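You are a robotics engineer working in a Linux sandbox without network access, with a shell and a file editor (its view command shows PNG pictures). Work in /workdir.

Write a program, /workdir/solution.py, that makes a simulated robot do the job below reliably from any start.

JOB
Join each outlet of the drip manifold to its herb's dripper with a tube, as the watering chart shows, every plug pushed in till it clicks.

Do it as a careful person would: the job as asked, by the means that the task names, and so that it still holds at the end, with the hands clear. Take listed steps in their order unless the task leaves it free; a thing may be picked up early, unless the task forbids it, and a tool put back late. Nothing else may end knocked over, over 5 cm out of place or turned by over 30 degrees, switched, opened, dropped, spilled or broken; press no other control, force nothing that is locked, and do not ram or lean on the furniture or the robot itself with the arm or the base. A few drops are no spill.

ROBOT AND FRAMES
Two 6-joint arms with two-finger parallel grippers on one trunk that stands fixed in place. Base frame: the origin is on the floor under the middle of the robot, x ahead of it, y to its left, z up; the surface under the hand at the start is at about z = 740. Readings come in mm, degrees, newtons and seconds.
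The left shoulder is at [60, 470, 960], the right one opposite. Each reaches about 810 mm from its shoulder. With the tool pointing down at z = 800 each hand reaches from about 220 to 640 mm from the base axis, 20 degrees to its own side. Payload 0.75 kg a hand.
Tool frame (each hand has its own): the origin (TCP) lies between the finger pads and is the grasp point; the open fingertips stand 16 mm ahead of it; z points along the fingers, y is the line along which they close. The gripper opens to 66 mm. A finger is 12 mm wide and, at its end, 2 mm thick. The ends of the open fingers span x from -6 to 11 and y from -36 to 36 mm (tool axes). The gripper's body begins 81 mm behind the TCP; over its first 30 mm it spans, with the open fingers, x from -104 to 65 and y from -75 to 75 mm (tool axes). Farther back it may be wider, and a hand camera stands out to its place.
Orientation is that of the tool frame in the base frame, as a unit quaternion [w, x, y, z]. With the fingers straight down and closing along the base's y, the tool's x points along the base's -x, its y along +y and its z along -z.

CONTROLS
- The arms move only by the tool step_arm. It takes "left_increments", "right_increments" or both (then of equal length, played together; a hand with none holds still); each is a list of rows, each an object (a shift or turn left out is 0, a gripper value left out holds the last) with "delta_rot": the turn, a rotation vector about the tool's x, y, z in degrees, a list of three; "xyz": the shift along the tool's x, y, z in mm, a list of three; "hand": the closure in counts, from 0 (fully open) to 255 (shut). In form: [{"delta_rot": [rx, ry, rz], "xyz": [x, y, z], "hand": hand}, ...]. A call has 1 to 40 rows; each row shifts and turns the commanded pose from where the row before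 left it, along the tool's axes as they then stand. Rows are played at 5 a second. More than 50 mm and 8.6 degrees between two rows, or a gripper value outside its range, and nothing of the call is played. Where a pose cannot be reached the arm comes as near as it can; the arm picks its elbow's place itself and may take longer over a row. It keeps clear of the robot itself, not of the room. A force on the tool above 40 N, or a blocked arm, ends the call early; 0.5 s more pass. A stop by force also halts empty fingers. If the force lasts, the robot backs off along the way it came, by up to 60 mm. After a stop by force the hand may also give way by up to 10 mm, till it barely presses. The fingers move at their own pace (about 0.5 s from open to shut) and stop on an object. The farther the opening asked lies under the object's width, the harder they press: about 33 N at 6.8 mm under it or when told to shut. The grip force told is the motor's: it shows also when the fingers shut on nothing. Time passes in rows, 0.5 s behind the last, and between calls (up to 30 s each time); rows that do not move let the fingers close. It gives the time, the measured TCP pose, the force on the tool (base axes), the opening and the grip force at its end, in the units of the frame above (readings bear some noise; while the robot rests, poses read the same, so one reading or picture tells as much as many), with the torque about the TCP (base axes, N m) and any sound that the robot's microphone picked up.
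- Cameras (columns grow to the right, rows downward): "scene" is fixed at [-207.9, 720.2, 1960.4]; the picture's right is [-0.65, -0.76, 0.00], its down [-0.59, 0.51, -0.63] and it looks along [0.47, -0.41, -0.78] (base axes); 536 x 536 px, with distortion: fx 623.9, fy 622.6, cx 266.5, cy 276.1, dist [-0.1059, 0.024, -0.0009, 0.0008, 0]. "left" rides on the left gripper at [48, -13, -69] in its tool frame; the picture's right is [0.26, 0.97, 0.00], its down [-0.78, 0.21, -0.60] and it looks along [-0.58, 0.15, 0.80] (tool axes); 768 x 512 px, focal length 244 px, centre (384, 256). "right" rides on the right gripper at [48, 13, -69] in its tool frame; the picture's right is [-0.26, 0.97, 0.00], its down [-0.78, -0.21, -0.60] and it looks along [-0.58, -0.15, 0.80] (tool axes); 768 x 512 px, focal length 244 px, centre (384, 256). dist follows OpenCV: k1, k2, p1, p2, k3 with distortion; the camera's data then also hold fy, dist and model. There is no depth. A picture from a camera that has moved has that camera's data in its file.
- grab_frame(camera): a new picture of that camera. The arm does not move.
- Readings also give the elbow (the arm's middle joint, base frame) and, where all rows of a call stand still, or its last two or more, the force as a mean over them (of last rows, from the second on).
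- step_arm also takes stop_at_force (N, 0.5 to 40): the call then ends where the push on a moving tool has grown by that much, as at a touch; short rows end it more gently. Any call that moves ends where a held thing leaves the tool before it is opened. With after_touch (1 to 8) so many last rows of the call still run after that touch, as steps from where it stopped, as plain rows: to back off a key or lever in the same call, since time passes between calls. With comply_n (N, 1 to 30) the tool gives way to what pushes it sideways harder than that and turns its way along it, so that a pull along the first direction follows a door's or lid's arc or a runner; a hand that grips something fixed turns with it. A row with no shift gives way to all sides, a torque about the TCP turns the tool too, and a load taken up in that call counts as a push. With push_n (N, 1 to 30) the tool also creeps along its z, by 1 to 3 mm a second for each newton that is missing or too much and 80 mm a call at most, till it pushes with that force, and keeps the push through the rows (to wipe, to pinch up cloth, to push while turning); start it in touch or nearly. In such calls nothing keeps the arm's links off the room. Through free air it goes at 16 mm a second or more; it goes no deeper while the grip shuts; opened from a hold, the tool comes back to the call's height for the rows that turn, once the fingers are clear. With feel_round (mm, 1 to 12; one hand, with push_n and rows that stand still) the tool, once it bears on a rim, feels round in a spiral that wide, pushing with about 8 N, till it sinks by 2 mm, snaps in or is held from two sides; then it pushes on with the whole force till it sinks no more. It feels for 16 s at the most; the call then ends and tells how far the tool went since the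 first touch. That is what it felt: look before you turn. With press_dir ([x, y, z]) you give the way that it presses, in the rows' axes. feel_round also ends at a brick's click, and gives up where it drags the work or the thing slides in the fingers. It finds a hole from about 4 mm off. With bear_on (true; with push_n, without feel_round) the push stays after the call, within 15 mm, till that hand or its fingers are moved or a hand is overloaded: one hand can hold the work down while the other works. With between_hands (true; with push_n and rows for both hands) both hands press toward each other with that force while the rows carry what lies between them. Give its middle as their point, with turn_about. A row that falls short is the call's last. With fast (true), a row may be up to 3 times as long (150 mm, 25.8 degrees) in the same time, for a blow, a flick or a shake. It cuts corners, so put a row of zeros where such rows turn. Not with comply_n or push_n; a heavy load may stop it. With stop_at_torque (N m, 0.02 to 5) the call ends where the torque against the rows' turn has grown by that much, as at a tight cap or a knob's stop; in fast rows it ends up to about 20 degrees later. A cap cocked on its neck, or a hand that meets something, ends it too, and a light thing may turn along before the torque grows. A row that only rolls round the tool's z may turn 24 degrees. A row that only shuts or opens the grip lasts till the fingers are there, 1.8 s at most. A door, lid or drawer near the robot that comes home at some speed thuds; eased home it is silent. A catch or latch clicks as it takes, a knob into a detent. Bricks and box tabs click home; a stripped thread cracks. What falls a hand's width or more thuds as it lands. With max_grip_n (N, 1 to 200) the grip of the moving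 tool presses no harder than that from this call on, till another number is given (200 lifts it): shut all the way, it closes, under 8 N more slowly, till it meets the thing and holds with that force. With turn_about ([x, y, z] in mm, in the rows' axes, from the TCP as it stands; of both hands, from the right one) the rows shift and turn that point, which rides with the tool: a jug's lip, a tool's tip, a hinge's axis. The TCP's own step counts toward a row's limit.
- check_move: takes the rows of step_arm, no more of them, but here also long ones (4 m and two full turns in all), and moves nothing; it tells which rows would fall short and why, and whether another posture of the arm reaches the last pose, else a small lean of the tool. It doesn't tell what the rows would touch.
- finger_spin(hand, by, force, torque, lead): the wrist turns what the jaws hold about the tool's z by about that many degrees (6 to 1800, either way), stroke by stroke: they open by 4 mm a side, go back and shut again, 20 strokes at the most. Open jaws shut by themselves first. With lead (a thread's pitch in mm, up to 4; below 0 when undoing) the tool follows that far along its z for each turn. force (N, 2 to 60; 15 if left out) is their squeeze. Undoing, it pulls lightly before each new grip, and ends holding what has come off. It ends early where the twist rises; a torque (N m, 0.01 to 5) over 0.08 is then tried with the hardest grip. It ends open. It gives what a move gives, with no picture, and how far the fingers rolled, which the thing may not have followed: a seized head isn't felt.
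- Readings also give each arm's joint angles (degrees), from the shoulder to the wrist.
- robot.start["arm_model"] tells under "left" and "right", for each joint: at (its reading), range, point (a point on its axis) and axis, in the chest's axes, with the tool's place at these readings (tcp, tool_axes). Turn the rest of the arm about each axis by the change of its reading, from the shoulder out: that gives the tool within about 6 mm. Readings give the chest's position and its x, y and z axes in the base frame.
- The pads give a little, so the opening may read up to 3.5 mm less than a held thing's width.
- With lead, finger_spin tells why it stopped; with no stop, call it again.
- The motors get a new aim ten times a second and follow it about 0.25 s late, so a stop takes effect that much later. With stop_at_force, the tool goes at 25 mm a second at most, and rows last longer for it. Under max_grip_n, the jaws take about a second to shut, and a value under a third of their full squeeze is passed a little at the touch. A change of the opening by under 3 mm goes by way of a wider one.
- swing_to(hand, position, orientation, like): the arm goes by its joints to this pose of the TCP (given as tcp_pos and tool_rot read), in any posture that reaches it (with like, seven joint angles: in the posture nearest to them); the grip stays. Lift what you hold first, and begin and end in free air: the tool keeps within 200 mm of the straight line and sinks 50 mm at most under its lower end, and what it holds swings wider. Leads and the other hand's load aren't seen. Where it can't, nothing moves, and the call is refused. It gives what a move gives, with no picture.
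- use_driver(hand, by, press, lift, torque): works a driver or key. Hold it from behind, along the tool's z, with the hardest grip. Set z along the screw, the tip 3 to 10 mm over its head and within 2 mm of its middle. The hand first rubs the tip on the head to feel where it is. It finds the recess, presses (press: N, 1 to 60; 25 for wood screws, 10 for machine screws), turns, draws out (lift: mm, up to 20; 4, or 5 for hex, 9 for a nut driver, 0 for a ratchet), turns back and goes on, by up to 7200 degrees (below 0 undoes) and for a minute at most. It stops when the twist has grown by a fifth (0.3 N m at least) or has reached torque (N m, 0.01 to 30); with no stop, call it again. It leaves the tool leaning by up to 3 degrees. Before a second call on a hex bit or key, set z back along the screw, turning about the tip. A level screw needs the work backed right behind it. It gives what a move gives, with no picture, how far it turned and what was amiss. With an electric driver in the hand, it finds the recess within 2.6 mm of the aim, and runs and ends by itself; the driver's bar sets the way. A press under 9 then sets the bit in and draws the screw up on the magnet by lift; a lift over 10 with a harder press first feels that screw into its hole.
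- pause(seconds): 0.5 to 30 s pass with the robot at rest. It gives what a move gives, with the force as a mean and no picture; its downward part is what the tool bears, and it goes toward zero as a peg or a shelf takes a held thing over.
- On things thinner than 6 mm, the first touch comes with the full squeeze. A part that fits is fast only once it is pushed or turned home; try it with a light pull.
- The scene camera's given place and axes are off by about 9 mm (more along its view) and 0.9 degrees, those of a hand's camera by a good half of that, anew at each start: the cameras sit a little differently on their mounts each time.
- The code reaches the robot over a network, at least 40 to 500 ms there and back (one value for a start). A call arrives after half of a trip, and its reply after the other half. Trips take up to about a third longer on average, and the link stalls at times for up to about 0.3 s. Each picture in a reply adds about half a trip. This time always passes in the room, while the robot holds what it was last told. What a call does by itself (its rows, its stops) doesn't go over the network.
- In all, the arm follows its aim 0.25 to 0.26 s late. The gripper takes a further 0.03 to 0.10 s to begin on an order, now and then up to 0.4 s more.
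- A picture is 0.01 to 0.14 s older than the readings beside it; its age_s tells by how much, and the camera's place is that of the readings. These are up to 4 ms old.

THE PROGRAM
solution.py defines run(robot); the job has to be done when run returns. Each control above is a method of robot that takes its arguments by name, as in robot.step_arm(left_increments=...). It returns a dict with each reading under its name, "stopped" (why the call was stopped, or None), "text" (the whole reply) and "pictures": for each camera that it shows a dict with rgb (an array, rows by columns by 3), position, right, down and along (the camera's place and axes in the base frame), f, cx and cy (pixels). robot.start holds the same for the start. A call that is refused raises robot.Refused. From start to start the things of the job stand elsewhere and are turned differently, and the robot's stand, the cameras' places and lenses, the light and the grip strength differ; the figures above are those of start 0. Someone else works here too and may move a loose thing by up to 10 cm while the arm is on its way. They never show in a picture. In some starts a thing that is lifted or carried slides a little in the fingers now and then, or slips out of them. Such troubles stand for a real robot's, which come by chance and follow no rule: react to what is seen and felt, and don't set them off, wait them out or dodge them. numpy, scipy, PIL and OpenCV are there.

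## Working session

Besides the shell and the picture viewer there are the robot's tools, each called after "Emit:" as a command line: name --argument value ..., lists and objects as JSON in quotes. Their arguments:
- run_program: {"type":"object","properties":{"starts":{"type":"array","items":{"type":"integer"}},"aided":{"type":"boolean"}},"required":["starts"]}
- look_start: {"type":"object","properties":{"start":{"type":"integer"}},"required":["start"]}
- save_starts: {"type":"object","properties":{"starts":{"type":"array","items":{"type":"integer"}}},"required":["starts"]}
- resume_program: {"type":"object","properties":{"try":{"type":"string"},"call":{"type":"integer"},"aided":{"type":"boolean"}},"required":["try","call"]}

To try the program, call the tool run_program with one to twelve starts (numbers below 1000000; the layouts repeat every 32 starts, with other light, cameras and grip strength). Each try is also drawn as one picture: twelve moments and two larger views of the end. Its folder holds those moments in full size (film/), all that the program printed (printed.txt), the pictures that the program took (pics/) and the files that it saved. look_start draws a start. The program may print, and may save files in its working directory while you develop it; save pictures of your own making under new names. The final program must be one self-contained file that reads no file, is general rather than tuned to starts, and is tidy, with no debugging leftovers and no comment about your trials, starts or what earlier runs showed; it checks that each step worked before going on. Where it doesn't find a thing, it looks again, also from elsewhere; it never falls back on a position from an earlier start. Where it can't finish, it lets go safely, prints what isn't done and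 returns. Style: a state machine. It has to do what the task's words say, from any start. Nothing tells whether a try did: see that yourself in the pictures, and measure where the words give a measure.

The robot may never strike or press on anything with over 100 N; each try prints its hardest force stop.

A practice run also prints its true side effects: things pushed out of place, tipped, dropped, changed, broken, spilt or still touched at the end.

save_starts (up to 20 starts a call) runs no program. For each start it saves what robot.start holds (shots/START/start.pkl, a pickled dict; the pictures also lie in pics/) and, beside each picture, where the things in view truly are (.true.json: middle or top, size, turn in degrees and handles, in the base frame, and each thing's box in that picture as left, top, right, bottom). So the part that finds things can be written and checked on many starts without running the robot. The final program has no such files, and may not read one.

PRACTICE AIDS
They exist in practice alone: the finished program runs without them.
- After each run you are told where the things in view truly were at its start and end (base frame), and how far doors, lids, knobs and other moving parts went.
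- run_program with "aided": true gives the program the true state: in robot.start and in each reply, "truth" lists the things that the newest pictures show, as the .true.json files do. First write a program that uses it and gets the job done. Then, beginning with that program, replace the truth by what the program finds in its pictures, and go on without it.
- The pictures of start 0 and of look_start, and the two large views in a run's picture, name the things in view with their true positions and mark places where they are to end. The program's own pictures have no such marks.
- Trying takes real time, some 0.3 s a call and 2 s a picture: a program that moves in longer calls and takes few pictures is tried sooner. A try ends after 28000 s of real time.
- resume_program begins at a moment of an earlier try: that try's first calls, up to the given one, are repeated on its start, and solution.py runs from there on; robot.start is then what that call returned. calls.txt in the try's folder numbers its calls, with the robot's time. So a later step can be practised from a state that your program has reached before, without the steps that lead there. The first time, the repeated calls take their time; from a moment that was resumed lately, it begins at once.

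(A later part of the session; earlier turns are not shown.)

```bash
cd /workdir/dev; wc -l src/*.py; cat mk.sh; cat src/a_head.py src/b_arm.py
```

```text
    90 src/a_head.py
   267 src/b_arm.py
   148 src/c_picture.py
   190 src/d_sockets.py
   285 src/e_plugs.py
   106 src/f_chart.py
   187 src/g_tubes.py
    85 src/h_rows.py
   235 src/k_poses.py
   554 src/m_job.py
   120 src/z_dev.py
  2267 total
#!/bin/bash
# mk.sh [final | RUN CALL]
cd /workdir
if [ "$1" = final ]; then cat dev/src/[a-y]_*.py > solution.py
else cat dev/src/[a-z]_*.py > solution.py; [ -n "$1" ] && sed -i "s/^RESUME = None/RESUME = ('$1', $2)/" solution.py; fi
python -m py_compile solution.py && wc -l solution.py
"""Joins each outlet of the drip manifold to its herb's dripper, as the chart shows.

The hands share the work on a tube. One picks it up at one end and lets the other plug hang,
where the second hand takes it. That plug goes into the dripper while the other end is held
up; then the left hand pushes the other plug into the outlet.

Lengths are in mm, angles in degrees, forces in newtons; places are in the base frame.
"""
from dataclasses import dataclass, field, replace
from enum import Enum, auto
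from itertools import combinations, product

import cv2
import numpy as np
from scipy.optimize import least_squares, linear_sum_assignment, minimize
from scipy.spatial.distance import cdist
from scipy.spatial.transform import Rotation

TABLE_Z = 740.0
UP = np.array([0.0, 0.0, 1.0])


class Setback(Exception):
    """A step did not have the result that it should have had."""


class Tangle(Setback):
    """A hand has more than one tube."""


class Snag(Setback):
    """The tube has caught on a hand."""


class Moved(Setback):
    """A socket is not where it was."""


# ---------------------------------------------------------------------------------- geometry

def unit(vector):
    vector = np.asarray(vector, float)
    return vector / np.linalg.norm(vector, axis=-1, keepdims=True)


def norm(vector):
    return float(np.linalg.norm(vector))


def turn(rotation_vector):
    return cv2.Rodrigues(np.radians(np.asarray(rotation_vector, float)))[0]


def turn_of(matrix):
    return np.degrees(Rotation.from_matrix(matrix).as_rotvec())


def about_y(angle):
    c, s = np.cos(np.radians(angle)), np.sin(np.radians(angle))
    return np.array([[c, 0, s], [0, 1, 0], [-s, 0, c]])


def about_z(angle):
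    c, s = np.cos(np.radians(angle)), np.sin(np.radians(angle))
    return np.array([[c, -s, 0], [s, c, 0], [0, 0, 1]])


def heading(azimuth):
    return about_z(azimuth)[:, 0]


def azimuth_of(vector):
    return float(np.degrees(np.arctan2(vector[1], vector[0])))


def angle_between(a, b):
    return float(np.degrees(np.arccos(np.clip(unit(a) @ unit(b), -1, 1))))


def aligning(a, b):
    """The smallest rotation that takes direction a to direction b."""
    axis = np.cross(a, b)
    return turn(axis / max(norm(axis), 1e-9) * angle_between(a, b))


def pointing(azimuth, pitch):
    """Tool axes: the fingers are raised by pitch from straight down, the camera below them."""
    return about_z(azimuth) @ about_y(-pitch) @ np.diag([-1.0, 1.0, -1.0])


# -------------------------------------------------------------------------------------- arms

UPPER_ARM, ELBOW_OFFSET, FOREARM, HAND = 305.9, 11.31, 300.0, 199.8
JOINT_LOW = np.array([-170, -100, 5, -165, 5, -167.0])
JOINT_HIGH = np.array([170, 67, 170, 165, 119, 167.0])
DEAD_BAND = np.array([0.27, 0.66, 0.38, 0.15, 0.15, 0.15])
FINGER_TIP, PAD_MIDDLE, FULL_OPENING = 16.0, 2.5, 66.0
LEAST_ELBOW_BEND, LEAST_WRIST_BEND, MOST_WRIST_ROLL, MOST_HAND_ROLL = 38.0, 14.0, 145.0, 170.0
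TUBE_OPENING, PLUG_OPENING = (1.2, 6.0), (10.0, 14.5)


class Arm:
    """One arm with its hand and camera.

    joints is what the motors read, offsets what they are off by, and aim what they were last
    told; position and axes are the best knowledge of the true tool pose. load is the pose, in
    the tool frame, of the plug that is held: by itself (by_plug) or by the tube behind it.
    """

    def __init__(self, robot, side):
        self.robot, self.side, self.partner = robot, side, None
        self.sign = 1 if side == "left" else -1
        self.shoulder = np.array([60.0, 470.0 * self.sign, 960.0])
        self.offsets = np.zeros(6)
        self.tool_shift = np.zeros(3)
        self.colour_gains = np.ones(3, np.float32)
        self.load, self.by_plug, self.clicked = None, False, False
        self.stops = 0
        position, axes = self.take_readings(robot.start)
        self.aim = self.joints.copy()
        camera = robot.start["pictures"][side]
        self.told_mount = (axes.T @ (np.array(camera["position"]) - position),
                           axes.T @ camera_axes(camera))
        self.mount = self.told_mount

    def forward(self, joints):
        waist = about_z(joints[0])
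        forearm = waist @ about_y(joints[1] + joints[2])
        axes = forearm @ about_z(joints[3]) @ about_y(joints[4]) @ about_z(joints[5])
        elbow = self.shoulder + UPPER_ARM * (waist @ about_y(joints[1] + ELBOW_OFFSET))[:, 2]
        return elbow + FOREARM * forearm[:, 2] + HAND * axes[:, 2], axes

    def true_pose(self, joints):
        position, axes = self.forward(joints + self.offsets)
        return position + axes @ self.tool_shift, axes

    def solution(self, position, axes):
        """The joint readings at which the tool truly has this pose, or None.

        The wrist is always bent the same way, since the arm cannot be led through its straight posture.
        """
        wrist = position - axes @ (self.tool_shift + [0, 0, HAND]) - self.shoulder
        span = norm(wrist)
        if not 150 < span < UPPER_ARM + FOREARM - 4:
            return None
        lean = np.degrees(np.arctan2(np.hypot(wrist[0], wrist[1]), wrist[2]))
        upper, fore = (np.degrees(np.arccos((a * a + span * span - b * b) / (2 * a * span)))
                       for a, b in ((UPPER_ARM, FOREARM), (FOREARM, UPPER_ARM)))
        rest = (about_z(azimuth_of(wrist)) @ about_y(lean + fore)).T @ axes
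        joints = np.array([azimuth_of(wrist), lean - upper - ELBOW_OFFSET, upper + fore + ELBOW_OFFSET,
                           azimuth_of(rest[:, 2]), angle_between(rest[:, 2], UP),
                           azimuth_of([-rest[2, 0], rest[2, 1]])]) - self.offsets
        return joints if (joints > JOINT_LOW).all() and (joints < JOINT_HIGH).all() else None

    def reaches_easily(self, position, axes):
        """Whether the elbow and the wrist have room to move on from this pose, and the hand is not wound round."""
        joints = self.solution(position, axes)
        return (joints is not None and joints[2] > LEAST_ELBOW_BEND and joints[4] > LEAST_WRIST_BEND
                and abs(joints[3]) < MOST_WRIST_ROLL and abs(joints[3] + joints[5]) < MOST_HAND_ROLL)

    def eased(self, position, axes):
        """The nearest pose in easy reach: with the fingers lowered or raised, or nearer the shoulder."""
        level, inward = unit(np.cross(UP, position - self.shoulder)), unit(self.shoulder - position)
        for dip, back in sorted(product((0, 8, 16, 24, 32, 45, -10, -20), range(0, 121, 15)),
                                key=lambda change: abs(change[0]) + change[1]):
            pose = position + back * inward, turn(dip * level) @ axes
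            if self.reaches_easily(*pose):
                return pose
        raise Setback(f"the {self.side} arm does not get near {np.round(position)}")

    def route(self, start, position, axes):
        """Joint readings that lead to this pose: the wrist turns evenly, the tool's point goes straight."""
        goal, first = self.solution(position, axes), self.true_pose(start)[0]
        if goal is None:
            raise Setback(f"the {self.side} arm does not reach {np.round(position)}")
        count = int(max(norm(position - first) / 70, np.abs(goal - start).max() / 25)) + 1
        way = []
        for share in np.arange(1, count) / count:
            joints = start + share * (goal - start)
            for _ in range(3):
                rates = self.jacobian(joints)[:3, :3]
                miss = first + share * (position - first) - self.true_pose(joints)[0]
                joints[:3] += np.linalg.solve(rates.T @ rates + 0.3 * np.eye(3), rates.T @ miss)
            way.append(np.clip(joints, JOINT_LOW, JOINT_HIGH))
        return way + [goal]

    def jacobian(self, joints):
        """Shift and turn of the tool for a degree of each joint."""
        position, axes = self.forward(joints)
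        columns = []
        for step in 0.01 * np.eye(6):
            moved, turned = self.forward(joints + step)
            spin = turned @ axes.T
            columns.append(np.r_[moved - position,
                                 np.degrees([spin[2, 1], spin[0, 2], spin[1, 0]])])
        return np.array(columns).T / 0.01

    def _matched(self, joints, position, axes):
        """The coarse joint readings, trimmed to agree with the finer pose reading."""
        model_position, model_axes = self.forward(joints)
        miss = np.r_[position - model_position, turn_of(axes @ model_axes.T)]
        weight = np.array([5, 5, 5, 12, 12, 12.0])
        system = np.vstack([self.jacobian(joints) * weight[:, None], 3 * np.eye(6)])
        return joints + np.linalg.lstsq(system, np.r_[miss * weight, np.zeros(6)], rcond=None)[0]

    def take_readings(self, reply):
        w, x, y, z = reply[self.side + "_tool_rot"]
        axes = Rotation.from_quat([x, y, z, w]).as_matrix()
        position = np.array(reply[self.side + "_tcp_pos"], float)
        joints = np.delete(np.array(reply[self.side + "_joint angles"], float), 2)
        joints *= [self.sign * -1, 1, 1, self.sign * -1, 1, self.sign * -1]
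        self.joints = self._matched(joints, position, axes)
        self.opening = float(reply[self.side + "_gripper_width"])
        self.force = norm(reply[self.side + "_wrist_force"])
        return position, axes

    @property
    def position(self):
        return self.true_pose(self.joints)[0]

    @property
    def axes(self):
        return self.true_pose(self.joints)[1]

    @property
    def pose(self):
        return self.true_pose(self.joints)

    def look(self):
        camera = self.robot.grab_frame(camera=self.side)["pictures"][self.side]
        axes = camera_axes(camera) @ self.told_mount[1].T
        position = np.array(camera["position"]) - axes @ self.told_mount[0]
        self.joints = self._matched(self.joints, position, axes)
        return Picture(self, camera)

    def rows_through(self, way):
        poses = [self.forward(joints) for joints in way]
        return [{"xyz": (axes.T @ (next_position - position)).tolist(),
                 "delta_rot": turn_of(axes.T @ next_axes).tolist()}
                for (position, axes), (next_position, next_axes) in zip(poses, poses[1:])]

    def row_counts(self, way, step):
        """How many rows it takes to get to each point of the way."""
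        counts, pieces = [0], 4
        for start, goal in zip(way, way[1:]):
            sizes = [max(norm(row["xyz"]) / step, norm(row["delta_rot"]) / 6.5)
                     for row in self.rows_through(np.linspace(start, goal, pieces + 1))]
            counts.append(counts[-1] + max(pieces * max(sizes), np.abs(goal - start).max() / 10, 0.01))
        return counts

    def move(self, *poses, **options):
        return travel(*({self: pose} for pose in poses), **options)

    def settle(self, position, axes, tolerance, step=15):
        """Moves to a pose and makes up for what friction leaves over; gives the miss that remains."""
        for _ in range(4):
            self.move((position, axes), step=step)
            miss = norm((self.position - position) * [1, 1, 0.6])
            if miss < tolerance:
                break
        return miss

    def sinking(self):
        """How the tool shifts for each mm that the shoulder alone lowers it."""
        shift = self.jacobian(self.joints)[:3, 1]
        return shift / -shift[2]

    def bear_down(self, rest, depth, wiggle=0.0):
        """Aims the tool this far under its place at the joint readings rest, or above it if negative.

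        Only the shoulder is led on. That way the soft arm bears straight down, with about a newton
        for each mm that it is held back. A wiggle of the other large joints frees what sticks.
        """
        aim = rest.copy()
        aim[1] += np.sign(depth) * DEAD_BAND[1] - depth / self.jacobian(rest)[2, 1]
        way = list(np.linspace(self.aim, aim, int(abs(aim[1] - self.aim[1]) / 0.4) + 2))
        if wiggle:
            way += [aim + wiggle * np.array([x, 0, y, 0, 0, 0]) for x, y, _ in map(heading, range(0, 720, 60))]
        self.aim = aim
        play({self: self.rows_through(way + [aim])})

    def relax(self):
        """Stops pressing on what the hand touches."""
        play({self: self.rows_through([self.aim, self.joints])})
        self.aim = self.joints.copy()

    def open_to(self, opening):
        self.load = None
        play({self: [{"hand": round(255 * (1 - opening / FULL_OPENING))}]})

    def rest(self, seconds):
        reply = self.robot.pause(seconds=seconds)
        self.take_readings(reply)
        self.partner.take_readings(reply)

    @property
    def holds(self):
        """Whether the fingers are still as far apart as the load needs."""
        low, high = PLUG_OPENING if self.by_plug else TUBE_OPENING
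        return self.load is not None and low < self.opening < high


def play(rows, **options):
    """Plays rows on one or both arms; a stop leaves the aims where the arms are."""
    first_arm = next(iter(rows))
    for first in range(0, max(map(len, rows.values())), 40):
        reply = first_arm.robot.step_arm(**{arm.side + "_increments": own[first:first + 40]
                                            for arm, own in rows.items()}, **options)
        first_arm.take_readings(reply)
        first_arm.partner.take_readings(reply)
        first_arm.clicked |= "snap" in str(reply.get("heard"))
        if reply["stopped"]:
            for arm in rows:
                arm.aim = arm.joints.copy()
            break
    return reply


def travel(*legs, step=40, touching=False, **options):
    """Moves through the legs, each of which gives a tool pose for the arms that move in it.

    Each joint is aimed beyond its goal by what friction holds it back. What it misses all the
    same corrects the aim, unless the hand is meant to end up touching something.
    An arm that has once been blocked goes slowly from then on.
    """
    arms = {arm for leg in legs for arm in leg}
    aims = {arm: arm.aim for arm in arms}
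    goals = {arm: arm.joints for arm in arms}
    gains = {arm: np.zeros(6) for arm in arms}
    rows = {arm: [] for arm in arms}
    for leg in legs:
        ways = {arm: [aims[arm]] for arm in arms}
        for arm, pose in leg.items():
            for joints in arm.route(goals[arm], *pose):
                goals[arm], change = joints, joints - goals[arm]
                aims[arm] = np.where(np.abs(change) > 0.1, joints + DEAD_BAND * np.sign(change), aims[arm])
                gains[arm] = np.maximum(gains[arm], np.interp(np.abs(change), (0.1, 0.11, 5), (0, 0.7, 1)))
                ways[arm].append(aims[arm])
        counts = {arm: arm.row_counts(ways[arm], step) for arm in arms}
        total = int(max(counts[arm][-1] * (2.5 if arm.stops else 1) for arm in arms)) + 1
        for arm in arms:
            moments = np.linspace(0, counts[arm][-1], total + 1)
            rows[arm] += arm.rows_through(np.transpose([np.interp(moments, counts[arm], joint)
                                                        for joint in np.transpose(ways[arm])]))
    for arm in arms:
        arm.aim = aims[arm]
    reply = play(rows, **options)
    if reply["stopped"] and not touching:
        for arm in arms:
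            arm.stops += 1
        raise Setback(f"a move was stopped: {reply['stopped']}")
    if not touching:
        for arm in arms:
            arm.aim = arm.aim + gains[arm] * (arm.joints - goals[arm])
    return reply
```

```bash
cd /workdir/dev; cat src/k_poses.py src/z_dev.py
```

```text
# ------------------------------------------------------------------------------------- poses

# A view is the place of the hand, and the azimuth and pitch of its fingers.
TABLE_VIEWS = {"left": [((380, 420, 1000), -15, 2), ((490, 420, 1000), -15, 10)],
               "right": [((380, -250, 1000), 15, 2), ((490, -250, 1000), 15, 10)]}
MIDDLE_VIEWS = {"left": [((335, 130, 1020), -20, -2), ((430, 190, 1030), -35, 10)],
                "right": [((335, -20, 1020), 20, -2), ((430, -50, 1030), 35, 10)]}
ROW_VIEWS = {"left": [((470, 250, 930), -65, 35), ((410, 120, 980), -15, 16), ((440, 110, 960), -15, 40)],
             "right": [((470, -120, 930), 65, 35), ((390, 20, 950), 35, 28), ((430, 50, 960), 25, 50)]}
LABEL_VIEWS = {"left": ((370, 130, 890), -15, 55), "right": ((370, 10, 890), 15, 55)}
CHART_VIEW = ((380, 0, 960), 8, 72)
VIEW_SHIFTS = ((0, 0, 0), (-30, 35, 20), (25, -35, 25), (-45, -20, 45))


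def variant(choices, attempt):
    return choices[attempt % len(choices)]


def view_pose(view, shift=(0, 0, 0)):
    place, azimuth, pitch = view
    return np.add(place, shift, dtype=float), pointing(azimuth, pitch)


def inward_pose(arm, place, azimuth, pitch):
    """The hand at this place, turned by azimuth toward the other hand's side."""
    return arm.eased(np.array(place, float), pointing(-arm.sign * azimuth, pitch))


def shifted(pose, shift):
    return pose[0] + shift, pose[1]


def upright(grip, middle, azimuth, pitch=None):
    """The tool pose that has the held plug at this place: upright, unless a pitch is given."""
    axes = pointing(azimuth, grip.pitch if pitch is None else pitch)
    return middle - axes @ grip.middle, axes


def first_with_room(arm, poses, partner_pose=None):
    for pose in poses:
        if has_room(arm, pose, arm.opening, partner_pose):
            return pose
    raise Setback(f"the {arm.side} hand has no room for the next step")


def escort_pose(arm, partner_pose):
    """A pose that keeps the held end high, and the tube slack, while the other hand has this one."""
    azimuth = azimuth_of(partner_pose[0] - arm.shoulder)
    spans = (((120, 170), (160, 150), (200, 120), (240, 100)) if arm.by_plug else
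             ((115, 220), (160, 205), (195, 185), (230, 160), (260, 120)))
    return first_with_room(arm, ((partner_pose[0] + rise * UP - back * heading(azimuth), pointing(azimuth, pitch))
                                 for back, rise in spans
                                 for pitch in ((25, 35, 45, 15) if arm.by_plug else (45, 55, 65, 35, 25))),
                           partner_pose)


def side_by_side(lower, upper):
    """A leg that ends with both hands before the manifold, where they can pass each other."""
    return {lower: inward_pose(lower, (330, 125 * lower.sign, 1030), 45, 35),
            upper: inward_pose(upper, (310, 95 * upper.sign, 1170), 45, 35)}


def park(arm):
    """Takes the empty hand back, up and out to its own side."""
    home = inward_pose(arm, (340, 50 + 300 * arm.sign, 1030), 15, 15)
    if norm(arm.position - home[0]) > 30:
        back = shifted(arm.pose, -70 * arm.axes[:, 2])
        raised = shifted(back, max(950 - back[0][2], 0) * UP)
        arm.move(*(arm.eased(*pose) for pose in (back, raised) if pose[0][2] < 1100), home)


# ---------------------------------------------------------------------- taking over in the air

GRIP_PITCHES, TUBE_PITCH, TAKING_OPENING = (50, 56, 62, 68), 85, 44.0
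LEEWAY = np.array([0, -8, 8, -17, 17])


def plug_grip(pitch):
    """A plug in the tool frame, held well, that stands upright at this pitch."""
    axis = about_y(pitch) @ UP
    return Plug(GRIP_POINT + 3.2 * axis, axis)


def tube_grip(tail):
    """A plug in the tool frame when the fingers are about to shut on its tube, this far behind it."""
    axis = about_y(TUBE_PITCH) @ UP
    return Plug(GRIP_POINT + [0, 0, 1.5] + tail * axis, axis)


def pose_facing(arm, middle, azimuths, gap):
    """A pose from which the camera sees a hanging plug, with the fingers this far short of it."""
    return first_with_room(arm, (upright(plug_grip(pitch), middle - gap * heading(azimuth), azimuth)
                                 for pitch in (57, 45, 33) for azimuth in azimuths))


def taking_pose(plug, gap, grip, azimuth, share):
    """The pose this far short of gripping a hanging plug, which follows a share of its sideways lean."""
    side, tail = heading(azimuth + 90), (grip.middle - GRIP_POINT) @ grip.axis
    tilt = aligning(-UP, plug.axis - (1 - share) * (plug.axis @ side) * side)
    axes = tilt @ pointing(azimuth, grip.pitch)
    return plug.along(-tail) - gap * tilt @ heading(azimuth) - axes @ grip.along(-tail), axes


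def way_to_take(arm, plug, grips, azimuths):
    """The grip, azimuth and share with which the hand best gets at the hanging plug."""
    shares = 0.7, 1, 0.3
    for ranks in sorted(np.ndindex(len(grips), len(azimuths), len(shares)), key=lambda r: 2 * r[0] + r[1] + r[2] / 2):
        way = [choices[rank] for choices, rank in zip((grips, azimuths, shares), ranks)]
        if all(has_room(arm, taking_pose(plug, gap, *way), TAKING_OPENING) for gap in (-5, 30)):
            return way
    raise Setback(f"the {arm.side} hand does not get at the hanging plug")


def take_plug(arm, side_view, grips, azimuths):
    """Closes in on a hanging plug, watching it all the way, and grips it."""
    plug = side_view[1]
    grip, azimuth, share = way_to_take(arm, plug, grips, azimuths)
    arm.move(*(arm.eased(*taking_pose(plug, gap, grip, azimuth, share)) for gap in (80, 25)), step=15)
    plug = merged([side_view, sight_plug(arm, plug, 30)])
    arm.open_to(TAKING_OPENING)
    grip, azimuth, share = way_to_take(arm, plug, sorted(grips, key=lambda other: other is not grip),
                                       azimuth + np.array([0, 9, -9]))
    for gaps, tolerance in (((20, 0), 3), ((0,), 4), ((0,), 5), ((0,), 7)):
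        arm.move(*(arm.eased(*taking_pose(plug, gap, grip, azimuth, share)) for gap in gaps), step=15)
        view = sight_plug(arm, plug, 30)
        plug, both = view[1], merged([side_view, view])
        if norm(both.middle - plug.middle) < 9:
            plug = Plug((both.middle + plug.middle) / 2, both.axis)
        own = plug.seen_from(*arm.pose)
        if norm((own.middle - grip.middle) * [1, 0.5, 1]) < tolerance and abs(own.pitch - grip.pitch) < 2 * tolerance:
            break
    else:
        raise Setback("the plug does not come between the fingers")
    arm.open_to(0)
    arm.load, arm.by_plug = plug_in_hand(arm.look(), own.between_pads()), True
    if not arm.holds:
        raise Setback("the fingers have not shut on the plug")


def take_tube(arm, plug, tails, azimuths):
    """Grips the tube a little above this plug; where the fingers miss it, they feel farther and nearer."""
    way = way_to_take(arm, plug, [tube_grip(tail) for tail in tails], azimuths)
    arm.move(arm.eased(*taking_pose(plug, 60, *way)), step=25)
    for gap in (0, -10, 10):
        arm.open_to(TAKING_OPENING)
        arm.move(taking_pose(plug, gap, *way), step=15)
        arm.open_to(0)
        arm.load, arm.by_plug = hanging_by_tube(way[0].middle[0] - PAD_MIDDLE), False
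        if arm.holds:
            return
    raise Setback("the fingers have not shut on the tube")


# ---------------------------------------------------------------------------------- plugging in

STEM_TIP, HOVER = PLUG_LENGTH / 2 + STEM_LENGTH, 2.5
PUSHES = ((14, 0), (21, 0), (22, 0.8), (30, 0.8))


def approach(arm, grip, row, number):
    """The azimuth at which the hand best pushes a plug, gripped like this, home; or None."""
    seat = row.sockets()[number] + SEAT_HEIGHT * UP
    lowest_finger_point = (finger_outline(0, 1)[0] - grip.middle) @ grip.axis
    off_the_pads = norm(np.cross(GRIP_POINT - grip.middle, grip.axis))
    if 28 < grip.pitch < 78 and lowest_finger_point < SEAT_HEIGHT - 0.5 and off_the_pads < 10.2:
        for slant in row.slants:
            azimuth = row.azimuth + 90 - arm.sign * slant
            if all(arm.reaches_easily(*upright(grip, seat + shift, azimuth))
                   for shift in (10 * heading(azimuth), 25 * UP)):
                return azimuth
    return None


def pose_over(arm, top, azimuth, height, pitch=None):
    """The pose that has the stem's tip this high over a socket's top."""
    return upright(arm.load, top + (STEM_TIP + height) * UP, azimuth, pitch)


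def stem_tip(arm):
    return arm.load.carried_by(*arm.pose).along(STEM_TIP)


def hover_over(arm, point, azimuth):
    """Brings the stem's tip to rest where the shoulder can lower it onto this point.

    The joints move in small jerks, so that can take several tries.
    """
    for height, tolerance in ((11, 0), (6, 0), *product([HOVER], (1, 1, 1.2, 1.2, 1.5, 1.5, 2, 2, 2.5, 3))):
        slope = arm.sinking() * [1, 1, 0]
        arm.move(pose_over(arm, point - (HOVER + 0.5) * slope, azimuth, height), step=6)
        tip = stem_tip(arm) - point
        miss = (tip + (tip[2] + 0.5) * slope) @ about_z(azimuth)
        if norm(miss * [0.6, 1, 0]) < tolerance:
            return
    raise Setback("the plug does not come to rest over its socket")


def feel_into_hole(arm):
    """Feels round on the socket till the stem sinks, and pushes it on.

    If the search runs out of time, a stop at the next touch ends its push.
    """
    down = arm.axes.T @ -UP
    if not play({arm: [{}] * 8}, press_dir=down.tolist(), push_n=15, feel_round=4.5)["stopped"]:
        play({arm: [{"xyz": (2 * down).tolist()}] * 10}, stop_at_force=1)


def push_home(arm, top, azimuth):
    """Sets the stem on the socket and pushes till the plug clicks; one that sticks gets harder pushes."""
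    arm.clicked = False
    hover_over(arm, top, azimuth)
    arm.bear_down(arm.joints.copy(), stem_tip(arm)[2] - top[2] + 5)
    feel_into_hole(arm)
    rest = arm.joints.copy()
    for depth, wiggle in PUSHES:
        tip = stem_tip(arm) - top
        if not arm.clicked and norm(tip[:2]) < 6.5 and -14 < tip[2] < -3:
            arm.bear_down(rest, depth, wiggle)
    arm.relax()
    if not arm.clicked:
        arm.load.quality = 0
        pull_up(arm)
        raise Setback("the plug has not clicked")


def pull_up(arm):
    """Draws the held plug up out of its socket, pulling ever harder; tells whether it has come."""
    rest, level = arm.joints.copy(), arm.position[2]
    for depth, wiggle in ((14, 0), (18, 0.8), (26, 0.8)):
        arm.bear_down(rest, -depth, wiggle)
        if arm.position[2] > level + 11:
            arm.move((arm.position + 15 * UP, arm.axes), step=10)
            return True
    arm.relax()
    return False


# ---- development wrapper (not part of the final program)
import pickle, traceback, sys, time as _time
np.set_printoptions(precision=1, suppress=True, linewidth=200)
RESUME = None
STOP_CALL, STOP_SETBACKS, STOP_TUBES, EXPERIMENTS, TROUBLE = 900, 12, 6, 0, False
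_EXP = [0]
_OUT = open('out.txt', 'w'); _LOG = []; _N = [0, 0, 0.0]; _T0 = _time.time()
def say(*a): _OUT.write(' '.join(map(str, a)) + '\n'); _OUT.flush()
_print = print
def print(*a): _print(f'[{_N[0]}]', *(str(x)[:70] for x in a)); say('!!', *a)
class _Proxy:
    def __init__(s, r): s.r, s.start, s.Refused, s.truth = r, r.start, r.Refused, None
    def __getattr__(s, n):
        f = getattr(s.r, n)
        def g(**k):
            r = f(**k); _N[0] += 1
            if n == 'grab_frame':
                _N[1] += 1; s.truth = r.get('truth')
            else:
                s.last = r; _N[2] = r['time']; t = f'{_N[0]} t={r["time"]:.0f}'
                for side in ('left', 'right'):
                    if side + '_increments' in k:
                        t += f" {side[0]}{len(k[side + '_increments'])} {np.array(r[side + '_tcp_pos']).round().astype(int)} F={np.array(r[side + '_wrist_force']).round().astype(int)} w={r[side + '_gripper_width']}"
                extra = [l for l in r['text'].split('\n') if not l.startswith(('time', 'left_', 'right_', 'chest', 'left joints', 'right joints'))]
                say(t, *extra)
                if r.get('heard') and 'snap' not in str(r['heard']): _print(f"[{_N[0]}] heard", r.get('heard'))
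            return r
        return g
def _plain(v):
    if isinstance(v, Plug): return ('Plug', v.__dict__)
    return v
def _rich(v):
    return Plug(**v[1]) if isinstance(v, tuple) and v and isinstance(v[0], str) else v
def _state(job):
    d = {k: v for k, v in job.__dict__.items() if k not in ('robot', 'advance', 'left', 'right', 'arms', 'rows', 'outlets', 'drippers')}
    return dict(job={k: _plain(v) for k, v in d.items()}, arms={a.side: {k: _plain(v) for k, v in a.__dict__.items() if k not in ('robot', 'partner')} for a in job.arms},
                rows=[(r.middle, r.azimuth, set(r.taken)) for r in job.rows])
def _restore(job, d):
    for k, v in d['job'].items(): setattr(job, k, _rich(v))
    for a in job.arms: a.__dict__.update({k: _rich(v) for k, v in d['arms'][a.side].items()})
    for r, v in zip(job.rows, d['rows']): r.middle, r.azimuth, r.taken = v
def _spy(name, fmt, owner=None):
    f = getattr(owner, name) if owner else globals()[name]
    def g(*a, **k):
        r = f(*a, **k)
        try: say('   ', name, fmt(r, *a, **k))
        except Exception as e: say('    spy failed', name, repr(e))
        return r
    if owner: setattr(owner, name, g)
    else: globals()[name] = g
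_pl = lambda p: f'{p.middle} {np.round(p.axis * 100).astype(int)} q={p.quality:.2f}'
_spy('plugs_in_air', lambda r, *a: '; '.join(map(_pl, r)) + ' exp ' + _pl(a[1]))
_spy('merged', lambda r, *a: _pl(r))
_spy('plug_in_hand', lambda r, *a: ' exp '.join(f'{r.middle} pitch {r.pitch:.0f} q={r.quality:.2f}' for r in (r, a[1])))
_TOP = []
_spy('socket_top', lambda r, *a: _TOP.insert(0, r) or f'{r} moved {r - a[2]}')
_spy('follow_row', lambda r, *a: f'{a[1].middle} {a[1].azimuth:.1f}')
_spy('plugs_on_table', lambda r, *a: '; '.join(map(_pl, r)))
_spy('best_pick', lambda r, *a: f'{_pl(r.plug)} -> {r.point} tail {r.tail} open {r.opening} cost {r.cost:.1f} z {np.round(r.axes[:, 2] * 100)}' if r else 'none', Job)
_spy('calibrate_joints', lambda r, *a: ' '.join(str(x.offsets) for x in a[0]) + ' ' + ' '.join(f'{x.middle} {x.azimuth:.0f}' for x in a[1:3]))
_spy('adjust', lambda r, *a: f'n={len(r)} med={np.median(r):.2f} p80={np.percentile(r, 80):.2f}')
_spy('match_labels', lambda r, *a: r)
_spy('settle', lambda r, *a, **k: a[0].position - a[1], Arm)
def _tip(a): return (a.load.carried_by(*a.pose).along(STEM_TIP) - _TOP[0]) @ about_z(azimuth_of(a.axes[:, 2]))
_spy('sightings', lambda r, *a: f'{a[1].name} {[n for n, _ in r]}')
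_spy('sits_in', lambda r, *a: f'{a[1]} {r}')
def run(robot):
    rb = _Proxy(robot); job = Job(rb); state = State.SURVEY; states = {}
    look = Arm.look
    def look2(s):
        p = look(s); say(f'{_N[0]} PIC {_N[1] - 1} {s.side}', *[(*map(int, t['centre']), t['tilt']) for t in rb.truth or [] if t['name'] == 'tube plug' and t['centre'][2] > 845])
        _LOG.append(dict(call=_N[0], side=s.side, joints=p.joints, opening=p.opening, focal=p.focal, centre=p.centre, truth=rb.truth)); return p
    Arm.look = look2
    import os, re
    number = int(re.findall(r'start(\d+)', os.getcwd() + ' start99')[0]); say('cwd', os.getcwd())
    rng = np.random.default_rng(int(abs(robot.start['left_tcp_pos'][0]) * 10))
    bear = Arm.bear_down
    def bear2(a, rest, depth, wiggle=0.0):
        if not _TOP: return bear(a, rest, depth, wiggle)
        t0, c0 = _tip(a), a.clicked; bear(a, rest, depth, wiggle)
        say('    BEAR', a.side[0], 'd' if _TOP[0][2] > 805 else 'o', f'{depth:.0f} {wiggle}', 'snap' if a.clicked and not c0 else '----', 'before', t0, 'after', _tip(a), 'F', rb.last[a.side + '_wrist_force'], a.load.middle, round(a.load.pitch), 'az', round(azimuth_of(a.axes[:, 2])))
    Arm.bear_down = bear2
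    feel = feel_into_hole
    def feel2(a):
        t0, n0 = _tip(a), _N[0]; feel(a)
        say('    FEEL', a.side[0], 'd' if _TOP[0][2] > 805 else 'o', 'snap' if a.clicked else '----', 'calls', _N[0] - n0, 'before', t0, 'after', _tip(a), a.load.middle, round(a.load.pitch), 'az', round(azimuth_of(a.axes[:, 2])))
    globals()['feel_into_hole'] = feel2
    def slip(a):
        load = a.load; say('FORCED SLIP', a.side); _print(f'[{_N[0]}] forced slip', a.side)
        a.open_to(30); a.rest(1); a.open_to(0); a.load = load
    done = set()
    def trouble(state):
        count = len(job.outlets.taken)
        if not TROUBLE or job.outlet is None or not job.open_ends: return
        if 'half' not in done and count >= 1 and job.half_done and state is State.PRESENT and job.loaded:
            done.add('half'); slip(job.loaded[0])
        elif 'whole' not in done and count >= 2 and not job.half_done and state is State.TAKE and job.loaded and number % 2:
            done.add('whole'); slip(job.loaded[0])
        elif 'moved' not in done and count >= 2 and not job.half_done and state is State.CARRY and not number % 2:
            done.add('moved'); job.drippers.middle = job.drippers.middle + [-12, 22]; _print(f'[{_N[0]}] forced shift')
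    if RESUME:
        name, d = pickle.load(open(f'/workdir/runs/{RESUME[0]}/log.pkl', 'rb'))[1][RESUME[1]]
        _restore(job, d); state = State[name]; _N[0] = RESUME[1]
    advance = job.advance
    def advance2(state):
        if _N[0] > STOP_CALL or job.setbacks > STOP_SETBACKS or (STOP_TUBES < 6 and len(job.outlets.taken) >= STOP_TUBES): _print('dev stop'); return State.DONE
        trouble(state)
        if state is State.TAKE and not job.half_done: say('MEET', variant(MEETINGS, job.repeats), job.repeats)
        states[_N[0]] = (state.name, pickle.loads(pickle.dumps(_state(job))))
        say(f'== {state.name} call {_N[0]} outlet {job.outlet} real {_time.time() - _T0:.0f}'); return advance(state)
    job.advance = advance2
    try:
        job.run(state)
    except Exception:
        say(traceback.format_exc()); _print(traceback.format_exc()[-600:])
    states[10 ** 6] = ('DONE', _state(job))
    _print('taken', sorted(job.outlets.taken), sorted(job.drippers.taken), f'calls {_N[0]} pics {_N[1]} t {_N[2]:.0f} real {_time.time() - _T0:.0f}')
    pickle.dump((_LOG, states), open('log.pkl', 'wb'))
```

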